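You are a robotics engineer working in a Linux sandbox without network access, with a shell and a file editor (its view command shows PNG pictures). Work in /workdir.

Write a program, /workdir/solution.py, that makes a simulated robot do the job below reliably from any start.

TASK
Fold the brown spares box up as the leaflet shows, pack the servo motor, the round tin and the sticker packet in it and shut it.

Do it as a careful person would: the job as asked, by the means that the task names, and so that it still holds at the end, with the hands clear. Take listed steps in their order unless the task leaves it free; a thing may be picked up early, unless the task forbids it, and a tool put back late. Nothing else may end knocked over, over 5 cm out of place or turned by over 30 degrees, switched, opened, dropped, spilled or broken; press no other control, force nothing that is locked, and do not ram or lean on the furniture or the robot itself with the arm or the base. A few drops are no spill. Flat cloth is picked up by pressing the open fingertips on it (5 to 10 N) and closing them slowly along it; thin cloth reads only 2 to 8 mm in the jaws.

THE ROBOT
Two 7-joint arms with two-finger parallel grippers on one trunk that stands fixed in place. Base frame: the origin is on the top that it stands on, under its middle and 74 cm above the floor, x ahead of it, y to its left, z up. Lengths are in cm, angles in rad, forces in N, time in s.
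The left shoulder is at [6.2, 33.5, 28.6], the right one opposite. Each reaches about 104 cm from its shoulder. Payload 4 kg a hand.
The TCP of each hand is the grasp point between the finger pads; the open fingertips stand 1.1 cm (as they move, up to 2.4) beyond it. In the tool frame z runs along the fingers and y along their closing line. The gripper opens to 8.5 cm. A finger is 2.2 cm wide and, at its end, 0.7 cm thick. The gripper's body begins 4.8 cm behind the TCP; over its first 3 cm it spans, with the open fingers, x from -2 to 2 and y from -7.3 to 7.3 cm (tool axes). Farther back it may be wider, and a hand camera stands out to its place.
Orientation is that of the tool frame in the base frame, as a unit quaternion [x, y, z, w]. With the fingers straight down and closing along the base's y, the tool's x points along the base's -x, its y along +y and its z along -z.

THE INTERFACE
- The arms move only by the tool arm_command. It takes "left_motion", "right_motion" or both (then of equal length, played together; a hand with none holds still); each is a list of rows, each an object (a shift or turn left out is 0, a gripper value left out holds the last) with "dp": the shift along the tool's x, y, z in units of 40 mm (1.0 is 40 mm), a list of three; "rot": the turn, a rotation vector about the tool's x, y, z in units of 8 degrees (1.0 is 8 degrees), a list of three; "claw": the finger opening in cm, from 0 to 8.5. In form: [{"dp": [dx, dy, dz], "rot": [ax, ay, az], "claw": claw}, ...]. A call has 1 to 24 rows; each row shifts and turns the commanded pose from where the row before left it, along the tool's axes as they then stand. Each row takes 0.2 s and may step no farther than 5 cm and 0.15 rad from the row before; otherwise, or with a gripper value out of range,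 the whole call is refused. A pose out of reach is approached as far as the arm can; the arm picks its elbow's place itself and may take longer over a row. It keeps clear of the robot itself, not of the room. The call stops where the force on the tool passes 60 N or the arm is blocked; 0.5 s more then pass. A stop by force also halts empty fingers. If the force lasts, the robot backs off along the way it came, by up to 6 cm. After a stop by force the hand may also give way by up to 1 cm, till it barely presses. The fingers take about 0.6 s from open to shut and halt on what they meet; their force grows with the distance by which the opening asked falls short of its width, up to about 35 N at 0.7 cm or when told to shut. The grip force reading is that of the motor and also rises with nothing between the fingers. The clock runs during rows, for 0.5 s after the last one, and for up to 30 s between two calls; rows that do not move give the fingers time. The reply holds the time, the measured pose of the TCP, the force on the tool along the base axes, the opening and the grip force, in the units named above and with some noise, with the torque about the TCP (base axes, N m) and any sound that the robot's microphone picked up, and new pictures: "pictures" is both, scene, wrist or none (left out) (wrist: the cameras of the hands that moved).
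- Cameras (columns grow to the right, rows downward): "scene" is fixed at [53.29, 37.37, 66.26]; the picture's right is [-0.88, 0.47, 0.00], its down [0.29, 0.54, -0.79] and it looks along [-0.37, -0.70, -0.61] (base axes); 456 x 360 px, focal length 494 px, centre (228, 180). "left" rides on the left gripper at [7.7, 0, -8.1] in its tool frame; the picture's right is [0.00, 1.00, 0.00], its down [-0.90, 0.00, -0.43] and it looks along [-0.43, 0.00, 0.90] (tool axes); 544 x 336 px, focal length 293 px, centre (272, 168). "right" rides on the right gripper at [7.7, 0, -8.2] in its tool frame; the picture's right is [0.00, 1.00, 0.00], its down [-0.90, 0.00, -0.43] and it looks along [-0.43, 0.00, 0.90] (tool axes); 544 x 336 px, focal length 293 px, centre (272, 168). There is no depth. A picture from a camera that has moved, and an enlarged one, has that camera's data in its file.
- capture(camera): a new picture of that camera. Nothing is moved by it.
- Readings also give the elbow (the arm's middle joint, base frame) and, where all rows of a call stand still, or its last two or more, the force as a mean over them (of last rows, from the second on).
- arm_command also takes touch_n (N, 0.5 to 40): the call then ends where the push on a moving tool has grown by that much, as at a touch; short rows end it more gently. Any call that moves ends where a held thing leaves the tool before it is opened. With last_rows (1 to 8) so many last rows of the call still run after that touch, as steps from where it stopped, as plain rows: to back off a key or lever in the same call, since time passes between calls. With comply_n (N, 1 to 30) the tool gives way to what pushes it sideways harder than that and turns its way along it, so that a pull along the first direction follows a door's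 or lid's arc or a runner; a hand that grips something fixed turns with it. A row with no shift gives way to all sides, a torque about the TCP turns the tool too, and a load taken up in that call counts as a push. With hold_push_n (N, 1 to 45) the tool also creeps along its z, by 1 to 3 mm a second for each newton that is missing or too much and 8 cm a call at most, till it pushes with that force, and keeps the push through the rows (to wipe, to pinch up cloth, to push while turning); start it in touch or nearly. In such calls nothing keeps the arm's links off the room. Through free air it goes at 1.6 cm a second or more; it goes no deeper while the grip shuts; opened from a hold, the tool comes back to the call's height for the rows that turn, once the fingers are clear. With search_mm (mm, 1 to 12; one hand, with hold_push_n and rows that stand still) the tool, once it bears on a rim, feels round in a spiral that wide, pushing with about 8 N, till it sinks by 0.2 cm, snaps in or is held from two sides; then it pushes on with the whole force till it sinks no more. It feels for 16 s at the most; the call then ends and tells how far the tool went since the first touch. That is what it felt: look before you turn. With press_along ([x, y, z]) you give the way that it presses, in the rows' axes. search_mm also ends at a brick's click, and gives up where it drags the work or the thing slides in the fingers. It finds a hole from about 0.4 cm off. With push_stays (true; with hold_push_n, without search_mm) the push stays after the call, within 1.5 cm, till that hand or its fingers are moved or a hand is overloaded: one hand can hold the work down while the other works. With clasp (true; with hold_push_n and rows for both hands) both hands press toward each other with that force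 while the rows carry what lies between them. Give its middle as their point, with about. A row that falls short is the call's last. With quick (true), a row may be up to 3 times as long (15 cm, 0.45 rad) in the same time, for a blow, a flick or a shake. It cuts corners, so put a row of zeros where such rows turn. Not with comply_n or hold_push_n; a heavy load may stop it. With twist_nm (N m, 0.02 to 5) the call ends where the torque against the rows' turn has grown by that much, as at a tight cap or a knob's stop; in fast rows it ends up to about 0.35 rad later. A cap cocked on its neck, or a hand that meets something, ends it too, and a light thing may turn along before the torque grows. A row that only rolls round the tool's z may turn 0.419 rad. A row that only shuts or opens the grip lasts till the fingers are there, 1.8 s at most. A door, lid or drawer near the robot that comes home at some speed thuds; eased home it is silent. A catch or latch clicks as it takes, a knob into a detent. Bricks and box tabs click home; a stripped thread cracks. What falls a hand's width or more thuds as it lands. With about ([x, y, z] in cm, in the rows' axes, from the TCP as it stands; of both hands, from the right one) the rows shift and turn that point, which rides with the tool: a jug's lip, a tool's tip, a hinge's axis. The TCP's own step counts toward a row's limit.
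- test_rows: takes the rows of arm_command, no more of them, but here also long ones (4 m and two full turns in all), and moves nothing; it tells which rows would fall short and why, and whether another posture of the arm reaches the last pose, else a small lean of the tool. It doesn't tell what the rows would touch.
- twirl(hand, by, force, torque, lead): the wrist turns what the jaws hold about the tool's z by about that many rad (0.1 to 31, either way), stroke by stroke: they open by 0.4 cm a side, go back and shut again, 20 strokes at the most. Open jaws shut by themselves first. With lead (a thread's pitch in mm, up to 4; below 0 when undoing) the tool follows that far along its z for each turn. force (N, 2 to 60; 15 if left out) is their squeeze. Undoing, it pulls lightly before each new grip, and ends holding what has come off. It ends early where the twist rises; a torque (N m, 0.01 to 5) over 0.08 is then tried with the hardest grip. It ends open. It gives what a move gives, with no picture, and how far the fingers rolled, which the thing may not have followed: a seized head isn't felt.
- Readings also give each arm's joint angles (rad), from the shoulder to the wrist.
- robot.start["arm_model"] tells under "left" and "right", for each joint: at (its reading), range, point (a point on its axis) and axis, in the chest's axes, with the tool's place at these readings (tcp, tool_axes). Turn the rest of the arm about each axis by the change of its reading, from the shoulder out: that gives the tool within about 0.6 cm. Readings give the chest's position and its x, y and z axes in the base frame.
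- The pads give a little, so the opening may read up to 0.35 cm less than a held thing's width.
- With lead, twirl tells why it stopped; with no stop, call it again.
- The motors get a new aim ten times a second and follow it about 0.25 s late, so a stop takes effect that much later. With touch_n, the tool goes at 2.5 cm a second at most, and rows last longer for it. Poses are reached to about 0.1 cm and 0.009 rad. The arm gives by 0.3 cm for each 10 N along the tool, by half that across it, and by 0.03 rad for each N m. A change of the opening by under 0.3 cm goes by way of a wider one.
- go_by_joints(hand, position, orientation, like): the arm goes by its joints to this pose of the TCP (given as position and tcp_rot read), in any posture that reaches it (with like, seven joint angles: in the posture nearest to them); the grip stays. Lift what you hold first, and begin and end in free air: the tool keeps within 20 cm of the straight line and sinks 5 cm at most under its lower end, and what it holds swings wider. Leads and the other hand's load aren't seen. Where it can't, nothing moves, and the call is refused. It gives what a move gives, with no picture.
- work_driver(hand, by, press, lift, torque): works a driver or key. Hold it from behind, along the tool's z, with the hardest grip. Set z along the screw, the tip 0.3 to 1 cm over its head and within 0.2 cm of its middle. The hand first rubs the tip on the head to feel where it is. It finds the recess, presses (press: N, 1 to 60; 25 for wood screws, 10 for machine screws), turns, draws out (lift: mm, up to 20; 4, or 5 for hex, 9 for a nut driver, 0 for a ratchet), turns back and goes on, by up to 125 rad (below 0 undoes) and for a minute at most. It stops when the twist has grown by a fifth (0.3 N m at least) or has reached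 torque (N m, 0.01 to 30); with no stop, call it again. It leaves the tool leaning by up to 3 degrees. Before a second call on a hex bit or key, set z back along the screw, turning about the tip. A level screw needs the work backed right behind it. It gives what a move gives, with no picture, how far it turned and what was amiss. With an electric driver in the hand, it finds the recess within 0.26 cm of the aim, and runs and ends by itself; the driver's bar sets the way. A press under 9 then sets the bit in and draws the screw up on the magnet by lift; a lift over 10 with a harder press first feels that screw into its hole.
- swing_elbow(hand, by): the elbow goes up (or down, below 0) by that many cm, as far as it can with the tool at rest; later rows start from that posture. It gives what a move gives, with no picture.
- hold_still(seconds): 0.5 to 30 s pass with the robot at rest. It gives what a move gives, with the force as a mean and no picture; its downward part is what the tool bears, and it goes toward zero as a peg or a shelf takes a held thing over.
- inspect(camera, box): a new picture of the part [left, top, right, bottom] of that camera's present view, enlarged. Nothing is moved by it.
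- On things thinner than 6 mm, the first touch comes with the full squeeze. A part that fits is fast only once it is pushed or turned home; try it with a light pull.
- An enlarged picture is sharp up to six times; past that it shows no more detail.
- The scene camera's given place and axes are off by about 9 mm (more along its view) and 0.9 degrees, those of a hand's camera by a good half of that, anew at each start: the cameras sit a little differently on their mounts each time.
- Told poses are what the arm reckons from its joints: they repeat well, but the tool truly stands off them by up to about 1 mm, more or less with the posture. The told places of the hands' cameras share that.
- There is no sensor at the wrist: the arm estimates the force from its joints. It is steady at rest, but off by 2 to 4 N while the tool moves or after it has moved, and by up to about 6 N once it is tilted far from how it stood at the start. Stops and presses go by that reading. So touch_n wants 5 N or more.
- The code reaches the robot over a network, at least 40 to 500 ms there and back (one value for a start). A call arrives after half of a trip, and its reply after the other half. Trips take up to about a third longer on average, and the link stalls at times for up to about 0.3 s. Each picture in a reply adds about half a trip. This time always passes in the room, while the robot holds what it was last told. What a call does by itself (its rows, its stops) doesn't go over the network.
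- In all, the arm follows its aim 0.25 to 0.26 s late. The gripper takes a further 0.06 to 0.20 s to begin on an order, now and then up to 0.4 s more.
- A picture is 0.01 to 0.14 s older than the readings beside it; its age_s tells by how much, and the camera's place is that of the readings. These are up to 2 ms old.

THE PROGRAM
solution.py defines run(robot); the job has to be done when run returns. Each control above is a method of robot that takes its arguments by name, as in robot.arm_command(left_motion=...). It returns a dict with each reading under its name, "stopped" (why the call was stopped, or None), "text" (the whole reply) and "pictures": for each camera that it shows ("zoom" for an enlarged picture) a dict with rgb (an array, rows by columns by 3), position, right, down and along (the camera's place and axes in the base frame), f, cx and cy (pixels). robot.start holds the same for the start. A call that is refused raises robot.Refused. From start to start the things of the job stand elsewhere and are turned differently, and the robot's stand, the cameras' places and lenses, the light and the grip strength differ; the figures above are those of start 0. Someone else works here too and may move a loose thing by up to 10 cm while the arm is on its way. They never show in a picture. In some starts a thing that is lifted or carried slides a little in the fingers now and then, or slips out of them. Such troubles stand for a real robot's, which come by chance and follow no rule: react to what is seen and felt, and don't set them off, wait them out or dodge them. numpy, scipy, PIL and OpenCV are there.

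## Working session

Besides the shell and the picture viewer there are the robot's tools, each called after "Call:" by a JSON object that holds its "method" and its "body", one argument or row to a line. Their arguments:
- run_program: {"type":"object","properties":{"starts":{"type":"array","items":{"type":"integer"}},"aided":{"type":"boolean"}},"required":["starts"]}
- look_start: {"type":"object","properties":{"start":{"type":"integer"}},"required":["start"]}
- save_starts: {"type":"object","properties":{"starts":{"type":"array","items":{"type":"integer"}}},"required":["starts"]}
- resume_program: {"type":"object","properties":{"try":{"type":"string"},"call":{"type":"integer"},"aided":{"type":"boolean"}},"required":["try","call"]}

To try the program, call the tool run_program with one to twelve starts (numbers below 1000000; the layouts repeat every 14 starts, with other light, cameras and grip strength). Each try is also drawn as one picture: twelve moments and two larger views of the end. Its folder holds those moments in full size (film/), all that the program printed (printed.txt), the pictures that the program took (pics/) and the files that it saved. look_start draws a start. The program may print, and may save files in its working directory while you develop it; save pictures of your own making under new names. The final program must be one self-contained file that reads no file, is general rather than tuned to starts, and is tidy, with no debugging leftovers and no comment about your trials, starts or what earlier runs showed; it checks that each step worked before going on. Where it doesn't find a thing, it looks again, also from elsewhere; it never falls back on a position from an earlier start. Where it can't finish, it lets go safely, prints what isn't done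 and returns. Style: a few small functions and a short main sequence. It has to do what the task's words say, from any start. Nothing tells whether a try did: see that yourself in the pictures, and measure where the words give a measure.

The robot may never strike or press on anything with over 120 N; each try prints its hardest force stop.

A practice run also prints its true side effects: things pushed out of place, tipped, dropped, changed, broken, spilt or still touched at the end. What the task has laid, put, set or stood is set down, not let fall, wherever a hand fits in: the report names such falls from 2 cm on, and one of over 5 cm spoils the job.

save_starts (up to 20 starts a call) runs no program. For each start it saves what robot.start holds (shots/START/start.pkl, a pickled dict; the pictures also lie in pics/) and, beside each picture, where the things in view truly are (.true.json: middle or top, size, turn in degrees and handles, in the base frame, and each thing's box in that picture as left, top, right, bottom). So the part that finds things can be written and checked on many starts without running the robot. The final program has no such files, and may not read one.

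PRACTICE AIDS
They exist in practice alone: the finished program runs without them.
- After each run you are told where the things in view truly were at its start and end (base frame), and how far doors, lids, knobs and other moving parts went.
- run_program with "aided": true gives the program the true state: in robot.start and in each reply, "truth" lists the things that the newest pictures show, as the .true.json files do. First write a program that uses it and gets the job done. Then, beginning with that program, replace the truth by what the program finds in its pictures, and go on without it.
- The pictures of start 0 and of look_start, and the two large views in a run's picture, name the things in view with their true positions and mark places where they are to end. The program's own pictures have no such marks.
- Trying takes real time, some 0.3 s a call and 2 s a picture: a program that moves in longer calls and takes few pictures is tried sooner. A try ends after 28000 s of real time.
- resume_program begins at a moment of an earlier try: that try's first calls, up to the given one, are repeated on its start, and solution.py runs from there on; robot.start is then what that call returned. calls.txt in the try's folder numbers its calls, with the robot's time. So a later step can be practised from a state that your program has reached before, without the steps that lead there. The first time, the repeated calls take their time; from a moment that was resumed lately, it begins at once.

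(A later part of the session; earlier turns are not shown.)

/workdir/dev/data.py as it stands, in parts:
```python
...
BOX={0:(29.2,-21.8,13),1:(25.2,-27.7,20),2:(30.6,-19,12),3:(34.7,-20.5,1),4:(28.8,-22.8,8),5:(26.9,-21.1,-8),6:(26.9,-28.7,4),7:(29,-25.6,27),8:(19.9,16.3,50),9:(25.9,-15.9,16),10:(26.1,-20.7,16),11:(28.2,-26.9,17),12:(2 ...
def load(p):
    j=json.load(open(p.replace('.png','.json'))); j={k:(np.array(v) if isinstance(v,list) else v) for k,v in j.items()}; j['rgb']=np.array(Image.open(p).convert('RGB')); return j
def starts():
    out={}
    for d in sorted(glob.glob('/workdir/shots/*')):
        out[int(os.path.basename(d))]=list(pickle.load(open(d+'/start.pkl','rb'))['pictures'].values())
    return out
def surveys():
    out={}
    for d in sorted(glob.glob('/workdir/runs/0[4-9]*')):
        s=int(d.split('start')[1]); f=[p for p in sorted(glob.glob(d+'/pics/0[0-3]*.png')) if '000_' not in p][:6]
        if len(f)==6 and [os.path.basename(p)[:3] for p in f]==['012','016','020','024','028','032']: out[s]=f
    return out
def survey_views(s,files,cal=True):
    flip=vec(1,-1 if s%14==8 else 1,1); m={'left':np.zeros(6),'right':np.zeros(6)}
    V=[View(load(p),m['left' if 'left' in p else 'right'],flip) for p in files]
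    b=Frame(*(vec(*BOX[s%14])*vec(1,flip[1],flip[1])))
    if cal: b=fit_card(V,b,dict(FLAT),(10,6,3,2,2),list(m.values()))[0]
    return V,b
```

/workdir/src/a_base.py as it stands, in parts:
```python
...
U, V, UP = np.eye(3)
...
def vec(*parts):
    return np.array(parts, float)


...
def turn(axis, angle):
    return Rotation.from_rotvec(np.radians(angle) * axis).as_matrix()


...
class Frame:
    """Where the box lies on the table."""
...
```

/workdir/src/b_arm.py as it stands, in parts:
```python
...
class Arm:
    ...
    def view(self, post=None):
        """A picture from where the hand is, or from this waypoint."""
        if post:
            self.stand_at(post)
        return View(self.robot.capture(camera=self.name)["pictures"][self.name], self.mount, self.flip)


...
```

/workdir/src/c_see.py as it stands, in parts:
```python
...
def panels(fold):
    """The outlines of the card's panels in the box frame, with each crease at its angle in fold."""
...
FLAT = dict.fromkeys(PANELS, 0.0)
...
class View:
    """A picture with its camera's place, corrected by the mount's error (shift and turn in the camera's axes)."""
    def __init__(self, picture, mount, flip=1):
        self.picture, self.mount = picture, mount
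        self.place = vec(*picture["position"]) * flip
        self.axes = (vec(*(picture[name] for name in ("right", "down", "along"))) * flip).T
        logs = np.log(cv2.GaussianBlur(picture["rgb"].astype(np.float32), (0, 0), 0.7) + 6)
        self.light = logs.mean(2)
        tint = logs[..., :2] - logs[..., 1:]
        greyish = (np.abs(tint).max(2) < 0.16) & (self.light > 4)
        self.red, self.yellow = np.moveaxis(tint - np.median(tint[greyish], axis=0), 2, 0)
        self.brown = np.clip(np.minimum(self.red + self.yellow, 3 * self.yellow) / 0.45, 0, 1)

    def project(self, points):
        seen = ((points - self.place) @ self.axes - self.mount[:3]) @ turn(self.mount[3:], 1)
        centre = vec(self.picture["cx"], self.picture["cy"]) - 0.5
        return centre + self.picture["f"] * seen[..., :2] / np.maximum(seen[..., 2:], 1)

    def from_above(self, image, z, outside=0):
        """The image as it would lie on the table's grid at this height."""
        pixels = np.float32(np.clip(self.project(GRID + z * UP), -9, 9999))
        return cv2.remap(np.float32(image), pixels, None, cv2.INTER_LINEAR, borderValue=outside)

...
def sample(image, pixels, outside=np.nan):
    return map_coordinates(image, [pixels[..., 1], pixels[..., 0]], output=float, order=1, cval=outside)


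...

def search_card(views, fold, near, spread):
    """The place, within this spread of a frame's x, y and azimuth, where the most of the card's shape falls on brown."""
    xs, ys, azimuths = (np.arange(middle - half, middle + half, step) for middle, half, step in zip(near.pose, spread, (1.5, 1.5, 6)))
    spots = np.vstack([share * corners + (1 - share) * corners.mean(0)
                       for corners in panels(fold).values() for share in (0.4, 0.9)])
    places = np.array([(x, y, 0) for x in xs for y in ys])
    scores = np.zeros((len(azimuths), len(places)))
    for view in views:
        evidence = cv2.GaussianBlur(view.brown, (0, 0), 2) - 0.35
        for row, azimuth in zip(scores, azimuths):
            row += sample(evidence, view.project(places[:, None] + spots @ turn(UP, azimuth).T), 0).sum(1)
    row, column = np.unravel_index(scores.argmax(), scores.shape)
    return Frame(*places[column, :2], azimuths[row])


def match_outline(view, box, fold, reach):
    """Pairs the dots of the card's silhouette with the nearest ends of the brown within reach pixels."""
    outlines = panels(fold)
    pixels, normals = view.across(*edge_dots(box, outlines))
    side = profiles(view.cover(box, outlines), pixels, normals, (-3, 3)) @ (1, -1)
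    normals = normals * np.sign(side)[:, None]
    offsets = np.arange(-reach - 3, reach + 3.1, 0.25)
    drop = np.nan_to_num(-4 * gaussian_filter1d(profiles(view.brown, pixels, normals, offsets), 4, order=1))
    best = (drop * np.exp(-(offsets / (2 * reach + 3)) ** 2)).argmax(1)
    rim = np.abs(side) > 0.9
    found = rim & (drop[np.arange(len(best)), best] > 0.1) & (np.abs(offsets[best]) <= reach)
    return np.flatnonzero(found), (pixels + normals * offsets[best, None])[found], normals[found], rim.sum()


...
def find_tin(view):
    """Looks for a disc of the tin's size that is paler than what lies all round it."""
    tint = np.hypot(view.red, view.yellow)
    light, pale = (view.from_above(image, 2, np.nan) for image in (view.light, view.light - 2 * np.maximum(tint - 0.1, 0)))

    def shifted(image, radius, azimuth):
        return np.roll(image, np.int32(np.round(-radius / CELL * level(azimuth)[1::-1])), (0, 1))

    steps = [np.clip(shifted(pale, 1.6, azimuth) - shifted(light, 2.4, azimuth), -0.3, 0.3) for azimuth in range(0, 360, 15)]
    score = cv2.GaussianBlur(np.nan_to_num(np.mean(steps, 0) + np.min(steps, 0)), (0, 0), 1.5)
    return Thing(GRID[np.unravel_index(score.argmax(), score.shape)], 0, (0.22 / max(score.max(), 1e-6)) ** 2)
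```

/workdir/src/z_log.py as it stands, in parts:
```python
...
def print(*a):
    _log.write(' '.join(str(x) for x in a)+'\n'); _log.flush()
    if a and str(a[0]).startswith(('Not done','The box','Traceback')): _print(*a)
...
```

Call:
{"method": "save_starts", "body": {
  "starts": [22,36,50,64,78,92,106,120,101,102,103,104,105,107,108,109,110,111,112,113]
}}

```text
shots/22: start.pkl, pics/000_scene.true.json, pics/000_right.true.json, pics/000_left.true.json
shots/36: start.pkl, pics/000_scene.true.json, pics/000_right.true.json, pics/000_left.true.json
shots/50: start.pkl, pics/000_scene.true.json, pics/000_right.true.json, pics/000_left.true.json
shots/64: start.pkl, pics/000_scene.true.json, pics/000_right.true.json, pics/000_left.true.json
shots/78: start.pkl, pics/000_scene.true.json, pics/000_right.true.json, pics/000_left.true.json
shots/92: start.pkl, pics/000_scene.true.json, pics/000_right.true.json, pics/000_left.true.json
shots/106: start.pkl, pics/000_scene.true.json, pics/000_right.true.json, pics/000_left.true.json
shots/120: start.pkl, pics/000_scene.true.json, pics/000_right.true.json, pics/000_left.true.json
shots/101: start.pkl, pics/000_scene.true.json, pics/000_right.true.json, pics/000_left.true.json
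shots/102: start.pkl, pics/000_scene.true.json, pics/000_right.true.json, pics/000_left.true.json
shots/103: start.pkl, pics/000_scene.true.json, pics/000_right.true.json, pics/000_left.true.json
shots/104: start.pkl, pics/000_scene.true.json, pics/000_right.true.json, pics/000_left.true.json
shots/105: start.pkl, pics/000_scene.true.json, pics/000_right.true.json, pics/000_left.true.json
shots/107: start.pkl, pics/000_scene.true.json, pics/000_right.true.json, pics/000_left.true.json
shots/108: start.pkl, pics/000_scene.true.json, pics/000_right.true.json, pics/000_left.true.json
shots/109: start.pkl, pics/000_scene.true.json, pics/000_right.true.json, pics/000_left.true.json
shots/110: start.pkl, pics/000_scene.true.json, pics/000_right.true.json, pics/000_left.true.json
shots/111: start.pkl, pics/000_scene.true.json, pics/000_right.true.json, pics/000_left.true.json
shots/112: start.pkl, pics/000_scene.true.json, pics/000_right.true.json, pics/000_left.true.json
shots/113: start.pkl, pics/000_scene.true.json, pics/000_right.true.json, pics/000_left.true.json
```

```bash
cd /workdir; python3 - <<'E'
s=open('src/c_see.py').read()
a=s.index('def search_card'); b=s.index('def match_outline')
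s=s[:a]+'''def search(score, around, spread, step):
    """The frame with the best score within this spread of another's x, y and azimuth, and that score."""
    xs, ys, azimuths = (middle + np.arange(-half, half + by / 2, by) for middle, half, by in zip(around.pose, spread, step))
    places = np.array([(x, y, 0) for x in xs for y in ys])
    scores = np.array([score(lambda points: places[:, None] + points @ turn(UP, azimuth).T) for azimuth in azimuths])
    row, column = np.unravel_index(scores.argmax(), scores.shape)
    return Frame(*places[column, :2], azimuths[row]), scores.max()


def search_card(views, fold, around, spread):
    """The place where the most of the card's shape falls on unbroken brown."""
    spots = np.vstack([share * corners + (1 - share) * corners.mean(0)
                       for corners in panels(fold).values() for share in (0.4, 0.9)])
    evidence = [cv2.GaussianBlur(cv2.morphologyEx(view.brown, cv2.MORPH_OPEN, np.ones((OPEN, OPEN))), (0, 0), 2) ** POW - BIAS for view in views]

    def score(placed):
        return sum(sample(image, view.project(placed(spots)), 0).sum(1) for view, image in zip(views, evidence))

    return search(score, around, spread, (1.5, 1.5, 6))[0]


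'''+s[b:]
open('src/c_see.py','w').write(s)
E
cat > dev/t6.py <<'E'
exec(open('/workdir/dev/data.py').read())
S=starts(); VS={s:[View(p,np.zeros(6)) for p in P] for s,P in S.items()}
_s=search
def search(*a):
    r=_s(*a); search.last=r[1]; return r
for OPEN,POW,BIAS in eval(__import__('sys').argv[1]):
    out=[]
    for s,V in sorted(VS.items()):
        t=vec(*BOX[s%14]); sg=np.sign(t[1])
        a=search_card(V,FLAT,Frame(30,24*sg,0),(20,24,84)); sa=search.last
        b=search_card(V,FLAT,Frame(30,-24*sg,0),(20,24,84)); sb=search.last
        e=a.pose-t
        out.append((sa-sb,s,sa,np.hypot(*e[:2]),abs(e[2])))
    out.sort(); print(OPEN,POW,BIAS,'worst sides',[(s,round(d),round(sa)) for d,s,sa,_,_ in out[:5]],'bad poses',[(s,round(e),round(r)) for d,s,sa,e,r in out if e>6 or r>15],flush=True)
E
time python3 dev/t6.py "[(1,1,0.35),(1,2,0.35),(9,2,0.3)]"
```

```text
Traceback (most recent call last):
  File "/workdir/dev/t6.py", line 10, in <module>
    a=search_card(V,FLAT,Frame(30,24*sg,0),(20,24,84)); sa=search.last
  File "<string>", line 395, in search_card
  File "<string>", line 302, in panels
ValueError: operands could not be broadcast together with shapes (3,) (0,) 

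real	0m2.492s
user	0m2.276s
sys	0m0.340s
```

```bash
cd /workdir; sed -i 's/for s,V in sorted/for s,W in sorted/; s/search_card(V,/search_card(W,/g' dev/t6.py; sed -i 's/    V=\[View/    W=[View/; s/fit_card(V,/fit_card(W,/; s/return V,b/return W,b/' dev/data.py; time python3 dev/t6.py "[(1,1,0.35),(1,2,0.35),(9,2,0.3)]"
```

```text
1 1 0.35 worst sides [(120, 4, 61), (78, 4, 66), (22, 10, 61), (92, 11, 64), (36, 11, 61)] bad poses [(120, 6, 34), (22, 9, 134), (106, 9, 134)]
1 2 0.35 worst sides [(120, 5, 47), (78, 5, 52), (92, 11, 50), (22, 12, 46), (36, 14, 50)] bad poses [(120, 6, 34), (22, 9, 134), (106, 9, 134)]
9 2 0.3 worst sides [(78, 4, 54), (120, 5, 50), (92, 10, 53), (36, 11, 52), (22, 12, 53)] bad poses [(78, 9, 34), (120, 6, 34), (22, 9, 134), (106, 9, 134)]
real	2m20.665s
user	1m52.845s
sys	0m28.004s
```

```bash
cd /workdir; python3 - <<'E'
s=open('src/c_see.py').read()
s=s.replace("cv2.GaussianBlur(cv2.morphologyEx(view.brown, cv2.MORPH_OPEN, np.ones((OPEN, OPEN))), (0, 0), 2) ** POW - BIAS","cv2.GaussianBlur(view.brown, (0, 0), 2) - 0.35")
s=s.replace("falls on unbroken brown","falls on brown")
s=s.replace('''        self.brown = np.clip(np.minimum(self.red + self.yellow, 3 * self.yellow) / 0.45, 0, 1)
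''','''        self.brown = np.clip(np.minimum(self.red + self.yellow, 3 * self.yellow) / 0.45, 0, 1)
        self.pale = self.light - 2 * np.maximum(np.hypot(self.red, self.yellow) - 0.1, 0)
''')
s=s.replace('''    tint = np.hypot(view.red, view.yellow)
    light, pale = (view.from_above(image, 2, np.nan) for image in (view.light, view.light - 2 * np.maximum(tint - 0.1, 0)))
''','''    light, pale = (view.from_above(image, 2, np.nan) for image in (view.light, view.pale))
''')
open('src/c_see.py','w').write(s)
E
cat > dev/t7.py <<'E'
exec(open('/workdir/dev/data.py').read())
out=[]
for d in sorted(glob.glob('/workdir/shots/*')):
    s=int(os.path.basename(d)); D=pickle.load(open(d+'/start.pkl','rb'))
    out.append((s%14,round((D['left_position'][1]+D['right_position'][1])/2),round(BOX[s%14][1])))
print(sorted(out))
def board(across,up): return vec(8.7,0,0)+np.multiply.outer(across,V)+np.multiply.outer(up,vec(-17.4,0,27.5)/32.5)
def find_leaflet(views):
    across,up=np.linspace(-19,19,12),np.linspace(2,20,6)
    def border(d): return np.vstack([board(across,d+0*across),board(21-d+0*up,up),board(d-21+0*up,up)])
    best=Frame(27,0,0)
    for width,spread,step in((3,(33,45,180),(3,3,12)),(1,(4,4,12),(1,1,3)),(0.4,(1,1,3),(0.33,0.33,1))):
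        imgs=[(cv2.GaussianBlur(cv2.dilate(v.pale,np.ones((int(7*width)|1,)*2)),(0,0),2*width),cv2.GaussianBlur(v.light,(0,0),2*width)) for v in views]
        def score(placed):
            a,b=placed(border(1.2*width)),placed(border(-1.2*width))
            return sum(np.nansum(np.clip(sample(i,v.project(a))-sample(o,v.project(b)),-0.25,0.25),1) for v,(i,o) in zip(views,imgs))
        best,sc=search(score,best,spread,step)
    return best,sc
for s,f in surveys().items():
    W,b=survey_views(s,f); t=time.time(); l,sc=find_leaflet(W); print(s,s%14,l.pose,round(sc,1),round(time.time()-t,1),flush=True)
E
time python3 dev/t7.py
```

```text
[(0, -33, -22), (0, -28, -22), (1, -30, -28), (1, -28, -28), (2, -30, -19), (3, -31, -20), (3, -30, -20), (4, -35, -23), (4, -32, -23), (5, -32, -21), (5, -25, -21), (6, -31, -29), (6, -28, -29), (7, -34, -26), (7, -33, -26), (8, 22, 16), (8, 24, 16), (8, 26, 16), (8, 27, 16), (8, 29, 16), (8, 30, 16), (8, 31, 16), (8, 33, 16), (8, 33, 16), (9, -35, -16), (9, -32, -16), (10, -34, -21), (10, -32, -21), (11, -35, -27), (11, -28, -27), (12, -29, -26), (12, -28, -26), (13, -26, -27), (13, -25, -27)]
19 5 [ 25.3 -34.  -80. ] 5.9 0.5
20 6 [21.3 -1.3 66. ] 4.4 0.5
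23 9 [ 30.6 -42.3 123. ] 5.4 0.4
26 12 [   2.3  -28.  -183. ] 9.9 0.4
28 0 [ 26.3 -38.7 -86. ] 5.3 0.5
29 1 [ 36.3 -25.    0. ] 13.4 0.5
17 3 [  22.3  -28.7 -103. ] 4.1 0.5
18 4 [ 28.  -34.3 -76. ] 4.9 0.5
21 7 [20. -3. 69.] 3.5 0.6
24 10 [ 25.3 -33.7 -94. ] 4.0 0.5
25 11 [  29.    3. -117.] 6.0 0.5
27 13 [21.6 -4.7 74. ] 4.4 0.5
42 0 [ 26.3 -38.7 -84. ] 5.1 0.5
22 8 [  34.3    6.7 -131. ] 19.3 0.5
36 8 [  33.7    7.  -131. ] 21.3 0.4
50 8 [  34.3    6.7 -131. ] 19.7 0.5
8 8 [  33.6    7.  -131. ] 21.8 0.5
real	0m21.601s
user	0m21.494s
sys	0m0.072s
```

```bash
cd /workdir; ls; wc -l src/*.py dev/src_v1/*.py; cat dev/mk.sh; cat src/a_base.py src/b_arm.py
```

```text
__pycache__
dev
log.txt
pics
runs
shots
solution.py
src
start0
   114 src/a_base.py
   159 src/b_arm.py
   242 src/c_see.py
   297 src/d_fold.py
   104 src/e_pack.py
   159 src/f_main.py
    60 src/z_log.py
    30 src/z_trace.py
    10 src/z_x.py
   110 dev/src_v1/a_base.py
   157 dev/src_v1/b_arm.py
   239 dev/src_v1/c_see.py
   297 dev/src_v1/d_fold.py
   104 dev/src_v1/e_pack.py
   158 dev/src_v1/f_main.py
    55 dev/src_v1/z_log.py
    30 dev/src_v1/z_trace.py
    15 dev/src_v1/z_x.py
  2340 total
#!/bin/bash
cd /workdir; cat "$@" > solution.py; python3 -m py_compile solution.py
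"""Folds the brown spares box, packs the servo motor, the tin and the sticker packet in it and shuts it.

Lengths are in cm, angles in degrees. The box frame has its origin under the middle of the box's floor,
u toward the front wall, v along that wall and z up. A name's + or - tells its side in v.
The near arm, on whose side the box lies, works at -y; if that is the left arm, all poses are mirrored.
"""
from contextlib import suppress
from itertools import product
from typing import NamedTuple

import cv2
import numpy as np
from scipy.ndimage import gaussian_filter1d, map_coordinates
from scipy.optimize import least_squares
from scipy.spatial.transform import Rotation

U, V, UP = np.eye(3)
FRONT, SIDE, WALL, LID, FLAP = 7.46, 8.09, 5.31, 14.21, 4.65
UPPER_ARM, FOREARM, HAND = 42.08, 31.44, 30.95


class Trouble(Exception):
    """A step cannot be done."""


# ---------------------------------------------------------------- geometry

def vec(*parts):
    return np.array(parts, float)


def cs(angle):
    return np.cos(np.radians(angle)), np.sin(np.radians(angle))


def level(azimuth):
    return vec(*cs(azimuth), 0)


def slope(angle):
    """The direction in the u-z plane that rises by this angle."""
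    c, s = cs(angle)
    return vec(c, 0, s)


def azimuth_of(d):
    return np.degrees(np.arctan2(d[1], d[0]))


def turn(axis, angle):
    return Rotation.from_rotvec(np.radians(angle) * axis).as_matrix()


def hand_axes(camera, lean=0, toward=None):
    """Fingers down with the camera at this azimuth, then the wrist leant toward it, or toward another."""
    toward = camera if toward is None else toward
    return turn(level(toward + 90), lean) @ turn(UP, camera) @ np.diag([1.0, -1, -1])


def axes_from(x, z):
    return np.column_stack([x, np.cross(z, x), z])


class Way(NamedTuple):
    """A waypoint: the TCP's place, the tool's axes and the opening."""
    p: np.ndarray
    R: np.ndarray
    claw: float

    def moved(self, shift):
        return self._replace(p=self.p + shift)

    def back(self, distance):
        return self.moved(-distance * self.R[:, 2])

    def above(self, height):
        return self.moved(UP * max(0, height - self.p[2]))

    def opened(self, claw):
        return self._replace(claw=claw)

    def mirrored(self, flip):
        return Way(self.p * flip, self.R * np.outer(flip, flip), self.claw)


def tip_way(p, R, claw=0, at=(0, 0, 0)):
    """The waypoint that puts a point of the tool, measured from between the fingertips, on p."""
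    reach = 5.7 * np.sqrt(1 - (claw / 11.4 - 0.11) ** 2) - 3.305
    return Way(np.asarray(p, float) - R @ (np.asarray(at) + reach * UP), R, claw)


class Frame:
    """Where the box lies on the table."""

    def __init__(self, x, y, azimuth):
        self.pose = vec(x, y, azimuth)
        self.origin, self.azimuth, self.R = vec(x, y, 0), azimuth, turn(UP, azimuth)

    def point(self, p):
        return self.origin + self.shift(p)

    def shift(self, d):
        return np.asarray(d, float) @ self.R.T

    def local(self, p):
        return (p - self.origin) @ self.R

    def way(self, p, R, claw=0, at=(0, 0, 0)):
        return tip_way(self.point(p), self.R @ R, claw, at)

    def tcp_way(self, p, R, claw=0):
        return Way(self.point(p), self.R @ R, claw)


# ---------------------------------------------------------------- arms

class Arm:
    """One arm with its hand and camera; aim is the pose last commanded."""

    def __init__(self, robot, name, side):
        self.robot, self.name, self.side = robot, name, side
        self.shoulder = vec(6, 33 * side, 28.58)
        self.flip = vec(1, side if name == "left" else -side, 1)
        self.mount = np.zeros(6)
        self.clicks = 0
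        self.call("hold_still", seconds=0.5)
        self.aim = self.pose

    def call(self, control, **arguments):
        try:
            reply = getattr(self.robot, control)(**arguments)
        except self.robot.Refused as refusal:
            raise Trouble(f"a move of the {self.name} arm was refused: {refusal}") from refusal
        self.note(reply)
        return reply

    def note(self, reply):
        axes = Rotation.from_quat(reply[self.name + "_tcp_rot"]).as_matrix()
        self.pose = Way(vec(*reply[self.name + "_position"]), axes, reply[self.name + "_opening"]).mirrored(self.flip)
        self.clicks += reply["text"].count("click")

    def settle(self):
        self.aim = self.pose.opened(self.aim.claw)

    def posture(self, way):
        """The joint angles for a waypoint with the elbow up."""
        d = way.p - HAND * way.R[:, 2] - self.shoulder
        span = np.clip(np.linalg.norm(d), 12, UPPER_ARM + FOREARM - 0.1)
        heading = np.arctan2(d[1], d[0])
        elbow = np.arccos((span ** 2 - UPPER_ARM ** 2 - FOREARM ** 2) / (2 * UPPER_ARM * FOREARM))
        pitch = np.arctan2(np.hypot(d[0], d[1]), d[2])
        pitch -= np.arccos((UPPER_ARM ** 2 + span ** 2 - FOREARM ** 2) / (2 * UPPER_ARM * span))
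        forearm = Rotation.from_euler("ZY", [heading, pitch + elbow])
        roll, bend, spin = (forearm.inv() * Rotation.from_matrix(way.R * vec(-1, -1, 1))).as_euler("ZYZ")
        return vec(-self.side * heading, pitch, 0, elbow, self.side * roll, bend, self.side * spin)

    def jump(self, way):
        """Goes by the joints through free air, which also sets the elbow up again."""
        p, R, _ = way.mirrored(self.flip)
        reply = self.call("go_by_joints", hand=self.name, position=p.tolist(),
                          orientation=Rotation.from_matrix(R).as_quat().tolist(), like=self.posture(way).tolist())
        self.settle()
        if reply["stopped"]:
            raise Trouble(f"the {self.name} arm was {reply['stopped']}")

    def rows(self, ways):
        ways = [way.mirrored(self.flip) for way in (self.aim, *ways)]
        return [{"dp": ((b.p - a.p) @ a.R / 4).tolist(),
                 "rot": (Rotation.from_matrix(a.R.T @ b.R).as_rotvec(degrees=True) / 8).tolist(),
                 "claw": float(np.clip(b.claw, 0, 8.5))} for a, b in zip(ways, ways[1:])]

    def run(self, ways, **options):
        """Sends one row for each waypoint. Returns why the call stopped, or None."""
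        reply = self.call("arm_command", **{self.name + "_motion": self.rows(ways)}, **options)
        self.aim = ways[-1]
        if "out of reach" in reply["text"]:
            self.settle()
            raise Trouble(f"a pose is out of the {self.name} arm's reach")
        return reply["stopped"]

    def go(self, *path, step=2.0, swing=0.12, holding=False, **options):
        """Moves through the waypoints. Returns False if a thing being held was lost on the way."""
        ways = subdivide(self.aim, path, step, swing)
        while ways:
            stopped = self.run(ways[:24], **options)
            if not stopped:
                ways = ways[24:]
                continue
            self.settle()
            if "held thing left" not in stopped:
                raise Trouble(f"a move was {stopped}")
            if holding:
                return False
            row = int(stopped.split("row ")[1].split()[0])
            ways = subdivide(self.aim, ways[row - 1:], 4.5, 0.145)
        return True

    def grip(self, claw, rows=3):
        self.go(*[self.aim.opened(claw)] * rows)
        return self.pose.claw

    def holds_card(self):
        return 0.08 < self.pose.claw < 0.5

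    def touch(self, direction, depth, force=6):
        """Feels along a direction. Returns whether it met something."""
        start = self.aim
        ways = subdivide(start, [start.moved(direction * depth)], max(0.25, depth / 23), 0.1)
        stopped = self.run(ways, touch_n=force)
        if stopped:
            self.aim = start.moved(direction * ((self.pose.p - start.p) @ direction))
        return bool(stopped)

    def press(self, force, stay=True, rows=5):
        down = -UP @ self.aim.R * self.flip
        self.go(*[self.aim] * rows, hold_push_n=force, push_stays=stay, press_along=down.tolist())
        self.settle()

    def rise(self, height=16):
        self.go(self.aim.above(height), step=3)

    def enter(self, way, height=18):
        """From free air to over the waypoint and down on it."""
        self.jump(way.above(height))
        self.go(way.above(height), way, step=3)

    def let_go(self, wider=1.2):
        """Sets down what the hand carries, opens it and draws it back."""
        self.settle()
        if self.aim.claw == 0 and self.pose.claw > 1.5:
            self.touch(-UP, self.pose.p[2] - 1, 5)
        self.grip(min(self.pose.claw + wider, 8.5))
        self.go(self.aim.back(6), self.aim.back(6).above(16))

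    def wait(self, seconds):
        self.call("hold_still", seconds=seconds)

    def stand_at(self, post):
        if np.linalg.norm(self.pose.p - post.p) > 1:
            self.jump(post)
            self.grip(8.5)

    def view(self, post=None):
        """A picture from where the hand is, or from this waypoint."""
        if post:
            self.stand_at(post)
        return View(self.robot.capture(camera=self.name)["pictures"][self.name], self.mount, self.flip)


def subdivide(start, path, step, swing, least=1):
    """Waypoints along the path that lie no more than step cm and swing rad apart."""
    ways = []
    for end in path:
        shift, spin = end.p - start.p, Rotation.from_matrix(start.R.T @ end.R).as_rotvec()
        count = max(least, int(np.ceil(max(np.linalg.norm(shift) / step, np.linalg.norm(spin) / swing))))
        for share in np.arange(1, count + 1) / count:
            ways.append(Way(start.p + share * shift, start.R @ Rotation.from_rotvec(share * spin).as_matrix(), end.claw))
        start = end
    return ways


def go_together(arms, ends):
    """Moves both hands in step, each to its waypoint."""
    count = max(len(subdivide(arm.aim, [end], 2, 0.1)) for arm, end in zip(arms, ends))
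    motions = {arm.name + "_motion": arm.rows(subdivide(arm.aim, [end], 2, 0.1, count)) for arm, end in zip(arms, ends)}
    reply = arms[0].call("arm_command", **motions)
    for arm, end in zip(arms, ends):
        arm.note(reply)
        arm.aim = arm.pose.opened(end.claw) if reply["stopped"] else end
    if reply["stopped"] and "held thing left" not in reply["stopped"]:
        raise Trouble(f"the arms were {reply['stopped']}")
```

```bash
cd /workdir; cat src/c_see.py
```

```text
# ---------------------------------------------------------------- the card's shape

def mirrored(*half):
    return list(half) + [(r, -w) for r, w in reversed(half)]


EAR = [(0, 0.2), (5.9, 0.2), (5.9, 4.15), (4, 5.13), (0, 5.13)]
WING = [(0, 0.3), (1.7, 1.2), (3.3, 3.2), (4.6, 5.6), (4.6, 12.05), (0, 13.95)]
# name: (parent, crease's place in the parent, direction in the parent, outline as (from the crease, along it))
PANELS = {"front wall": ("floor", (FRONT, 0), (1, 0), mirrored((0, 8.2), (WALL, 8.2))),
          "wall top": ("front wall", (WALL, 0), (1, 0), mirrored((0, 8.0), (0.49, 8.0))),
          "inner wall": ("wall top", (0.49, 0), (1, 0), mirrored((0, 7.85), (5.1, 7.6))),
          "back wall": ("floor", (-FRONT, 0), (-1, 0), mirrored((0, 8.2), (WALL, 8.2))),
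          "lid": ("back wall", (WALL, 0), (1, 0), mirrored((0, 7.72), (LID, 7.72))),
          "flap": ("lid", (LID, 0), (1, 0), mirrored((0, 7.4), (FLAP, 6.1)))}
for mark, sign in (("+", 1), ("-", -1)):
    PANELS["side" + mark] = ("floor", (0, sign * SIDE), (0, sign), mirrored((0, 7.21), (WALL, 7.21)))
    PANELS["front ear" + mark] = ("side" + mark, (0, 7.21), (0, 1), EAR)
    PANELS["back ear" + mark] = ("side" + mark, (0, -7.21), (0, -1), EAR)
    PANELS["wing" + mark] = ("lid", (0, sign * 7.72), (0, sign), WING)


def panels(fold):
    """The outlines of the card's panels in the box frame, with each crease at its angle in fold."""
    frames = {"floor": (0.1 * UP, U, V, UP)}
    outlines = {"floor": vec(*[(u, v, 0.1) for u, v in mirrored((-FRONT, SIDE), (FRONT, SIDE))])}
    for name, (parent, (r, w), (ahead, aside), outline) in PANELS.items():
        origin, out, along, inside = frames[parent]
        origin = origin + r * out + w * along
        out, along = ahead * out + aside * along, along if ahead else out
        c, s = cs(fold[name])
        out, inside = c * out + s * inside, c * inside - s * out
        frames[name] = origin, out, along, inside
        outlines[name] = origin + np.array(outline) @ np.array([out, along])
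    return outlines


def dots_on(corners):
    """Weights of the corners that give dots along an outline, and the outline's direction at each."""
    unit, dots, directions = np.eye(len(corners)), [], []
    for a, b in zip(unit, np.roll(unit, -1, 0)):
        length = np.linalg.norm((b - a) @ corners)
        count = int(length / 0.7) + 1
        dots += [a + (b - a) * (k + 0.5) / count for k in range(count)]
        directions += [(b - a) / length] * count
    return np.array([dots, directions])


FLAT = dict.fromkeys(PANELS, 0.0)
DOTS = {name: dots_on(corners) for name, corners in panels(FLAT).items()}


def edge_dots(box, outlines):
    dots, directions = np.concatenate([DOTS[name] @ corners for name, corners in outlines.items()], axis=1)
    return box.point(dots), box.shift(directions)


# ---------------------------------------------------------------- seeing

CELL = 0.125
GRID = np.dstack(np.meshgrid(np.arange(-4, 60, CELL), np.arange(-66, 66, CELL), 0.0))


class View:
    """A picture with its camera's place, corrected by the mount's error (shift and turn in the camera's axes)."""

    def __init__(self, picture, mount, flip=1):
        self.picture, self.mount = picture, mount
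        self.place = vec(*picture["position"]) * flip
        self.axes = (vec(*(picture[name] for name in ("right", "down", "along"))) * flip).T
        logs = np.log(cv2.GaussianBlur(picture["rgb"].astype(np.float32), (0, 0), 0.7) + 6)
        self.light = logs.mean(2)
        tint = logs[..., :2] - logs[..., 1:]
        greyish = (np.abs(tint).max(2) < 0.16) & (self.light > 4)
        self.red, self.yellow = np.moveaxis(tint - np.median(tint[greyish], axis=0), 2, 0)
        self.brown = np.clip(np.minimum(self.red + self.yellow, 3 * self.yellow) / 0.45, 0, 1)
        self.pale = self.light - 2 * np.maximum(np.hypot(self.red, self.yellow) - 0.1, 0)

    def project(self, points):
        seen = ((points - self.place) @ self.axes - self.mount[:3]) @ turn(self.mount[3:], 1)
        centre = vec(self.picture["cx"], self.picture["cy"]) - 0.5
        return centre + self.picture["f"] * seen[..., :2] / np.maximum(seen[..., 2:], 1)

    def from_above(self, image, z, outside=0):
        """The image as it would lie on the table's grid at this height."""
        pixels = np.float32(np.clip(self.project(GRID + z * UP), -9, 9999))
        return cv2.remap(np.float32(image), pixels, None, cv2.INTER_LINEAR, borderValue=outside)

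    def cover(self, box, outlines):
        """The pixels that the card would cover."""
        image = np.zeros(self.brown.shape, np.uint8)
        for corners in outlines.values():
            cv2.fillPoly(image, [np.int32(8 * self.project(box.point(corners)))], 1, shift=3)
        return image

    def across(self, dots, directions):
        """The pixels of dots on an edge, and the edge's normals there."""
        pixels = self.project(dots)
        along = self.project(dots + 0.1 * directions) - pixels
        return pixels, along[:, ::-1] * (1, -1) / (np.linalg.norm(along, axis=1, keepdims=True) + 1e-9)


def sample(image, pixels, outside=np.nan):
    return map_coordinates(image, [pixels[..., 1], pixels[..., 0]], output=float, order=1, cval=outside)


def profiles(image, pixels, normals, offsets):
    return sample(image, pixels[:, None] + normals[:, None] * np.reshape(offsets, (-1, 1)))


def search(score, around, spread, step):
    """The frame with the best score within this spread of another's x, y and azimuth, and that score."""
    xs, ys, azimuths = (middle + np.arange(-half, half + by / 2, by) for middle, half, by in zip(around.pose, spread, step))
    places = np.array([(x, y, 0) for x in xs for y in ys])
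    scores = np.array([score(lambda points: places[:, None] + points @ turn(UP, azimuth).T) for azimuth in azimuths])
    row, column = np.unravel_index(scores.argmax(), scores.shape)
    return Frame(*places[column, :2], azimuths[row]), scores.max()


def search_card(views, fold, around, spread):
    """The place where the most of the card's shape falls on brown."""
    spots = np.vstack([share * corners + (1 - share) * corners.mean(0)
                       for corners in panels(fold).values() for share in (0.4, 0.9)])
    evidence = [cv2.GaussianBlur(view.brown, (0, 0), 2) - 0.35 for view in views]

    def score(placed):
        return sum(sample(image, view.project(placed(spots)), 0).sum(1) for view, image in zip(views, evidence))

    return search(score, around, spread, (1.5, 1.5, 6))[0]


def match_outline(view, box, fold, reach):
    """Pairs the dots of the card's silhouette with the nearest ends of the brown within reach pixels."""
    outlines = panels(fold)
    pixels, normals = view.across(*edge_dots(box, outlines))
    side = profiles(view.cover(box, outlines), pixels, normals, (-3, 3)) @ (1, -1)
    normals = normals * np.sign(side)[:, None]
    offsets = np.arange(-reach - 3, reach + 3.1, 0.25)
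    drop = np.nan_to_num(-4 * gaussian_filter1d(profiles(view.brown, pixels, normals, offsets), 4, order=1))
    best = (drop * np.exp(-(offsets / (2 * reach + 3)) ** 2)).argmax(1)
    rim = np.abs(side) > 0.9
    found = rim & (drop[np.arange(len(best)), best] > 0.1) & (np.abs(offsets[best]) <= reach)
    return np.flatnonzero(found), (pixels + normals * offsets[best, None])[found], normals[found], rim.sum()


def fit_card(views, box, fold, reaches, mounts=()):
    """Fits the box's place, its bent creases and these mounts to the silhouettes. Also returns the share that fits."""
    prior = np.concatenate([box.pose, list(fold.values()), *mounts])
    leeway = np.concatenate([(5, 5, 10), [3 if angle else 0.02 for angle in fold.values()], [0.15] * 6 * len(mounts)])

    def unpack(step):
        pose, angles, errors = np.split(prior + step * leeway, (3, 3 + len(fold)))
        for mount, error in zip(mounts, errors.reshape(-1, 6)):
            mount[:] = error
        return Frame(*pose), dict(zip(fold, angles))

    def misses(step):
        place, angles = unpack(step)
        dots, _ = edge_dots(place, panels(angles))
        gaps = np.concatenate([((view.project(dots[which]) - pixels) * normals).sum(1)
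                               for view, (which, pixels, normals, _) in zip(views, matches)])
        return np.concatenate([gaps / (1 + (4 * gaps / reach) ** 2) ** 0.25, step])

    step = np.zeros(len(prior))
    for reach in reaches:
        matches = [match_outline(view, *unpack(step), reach) for view in views]
        step = least_squares(misses, step, method="lm", max_nfev=6 * len(prior)).x
    place, angles = unpack(step)
    share = sum(len(match[0]) for match in matches) / max(1, sum(match[3] for match in matches))
    return place, {name: angles[name] if fold[name] else 0 for name in fold}, share


def scan_crease(views, box, fold, name):
    """The angle of a crease at which the card covers the brown best and its panel's edges lie on edges."""
    def score(angle):
        outlines = panels({**fold, name: angle})
        dots = edge_dots(box, {name: outlines[name]})
        total = 0
        for view in views:
            pixels, normals = view.across(*dots)
            steps = np.abs(np.diff(profiles(view.light, pixels, normals, (-1.5, 0, 1.5)))).sum(1)
            total += np.nansum(np.minimum(steps / 0.3, 1)) + (view.brown[view.cover(box, outlines) > 0] - 0.5).sum() / 20
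        return total

    return max(range(-24, 125, 2), key=score)


def measure_card(views, box, fold, creases):
    """Fits the card near where it is expected and measures these creases afresh."""
    box, fold, share = fit_card(views, box, fold, (16, 8, 4, 2))
    for _ in creases[:2]:
        for name in creases:
            fold[name] = scan_crease(views, box, fold, name)
        box, fold, share = fit_card(views, box, fold, (8, 4, 2))
    return box, fold, share


class Thing(NamedTuple):
    """Something to pack, as seen on the table; under a doubt of 1 the sighting is sure."""
    centre: np.ndarray
    azimuth: float
    doubt: float


def find_patch(mask, length, width):
    """The patch of a mask on the grid that is most like a rectangle of this size."""
    things = [Thing(vec(0, 0, 0), 0, np.inf)]
    for contour in cv2.findContours(np.uint8(mask), cv2.RETR_EXTERNAL, cv2.CHAIN_APPROX_SIMPLE)[0]:
        centre, sides, angle = cv2.minAreaRect(contour)
        if cv2.contourArea(contour) * CELL ** 2 > 0.2 * length * width:
            misfit = abs(max(sides) * CELL / length - 1) + abs(min(sides) * CELL / width - 1)
            things.append(Thing(GRID[0, 0] + CELL * vec(*centre, 0), angle + 90 * (sides[0] < sides[1]), misfit / 0.3))
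    return min(things, key=lambda thing: thing.doubt)


def footprint(view, mask, height):
    mask = cv2.morphologyEx(np.uint8(mask), cv2.MORPH_CLOSE, np.ones((5, 5)))
    return np.minimum(view.from_above(mask, 0), view.from_above(mask, height)) > 0.5


def find_packet(view):
    return find_patch(footprint(view, (view.red < -0.3) & (view.yellow > 0), 1.8), 5.5, 3.6)


def find_servo(view):
    """Goes by the purple label, or with more doubt by the black case."""
    purple = cv2.morphologyEx(np.uint8((view.red > 0.2) & (view.yellow < -0.35)), cv2.MORPH_CLOSE, np.ones((5, 5)))
    label = find_patch(view.from_above(purple, 2) > 0.5, 3.2, 2.1)
    case = find_patch(footprint(view, (view.light < np.median(view.light) - 0.7) & (view.brown < 0.4), 2), 4.8, 3.8)
    return label if label.doubt < 2.5 else case._replace(doubt=1.5 + case.doubt)


def find_tin(view):
    """Looks for a disc of the tin's size that is paler than what lies all round it."""
    light, pale = (view.from_above(image, 2, np.nan) for image in (view.light, view.pale))

    def shifted(image, radius, azimuth):
        return np.roll(image, np.int32(np.round(-radius / CELL * level(azimuth)[1::-1])), (0, 1))

    steps = [np.clip(shifted(pale, 1.6, azimuth) - shifted(light, 2.4, azimuth), -0.3, 0.3) for azimuth in range(0, 360, 15)]
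    score = cv2.GaussianBlur(np.nan_to_num(np.mean(steps, 0) + np.min(steps, 0)), (0, 0), 1.5)
    return Thing(GRID[np.unravel_index(score.argmax(), score.shape)], 0, (0.22 / max(score.max(), 1e-6)) ** 2)
```

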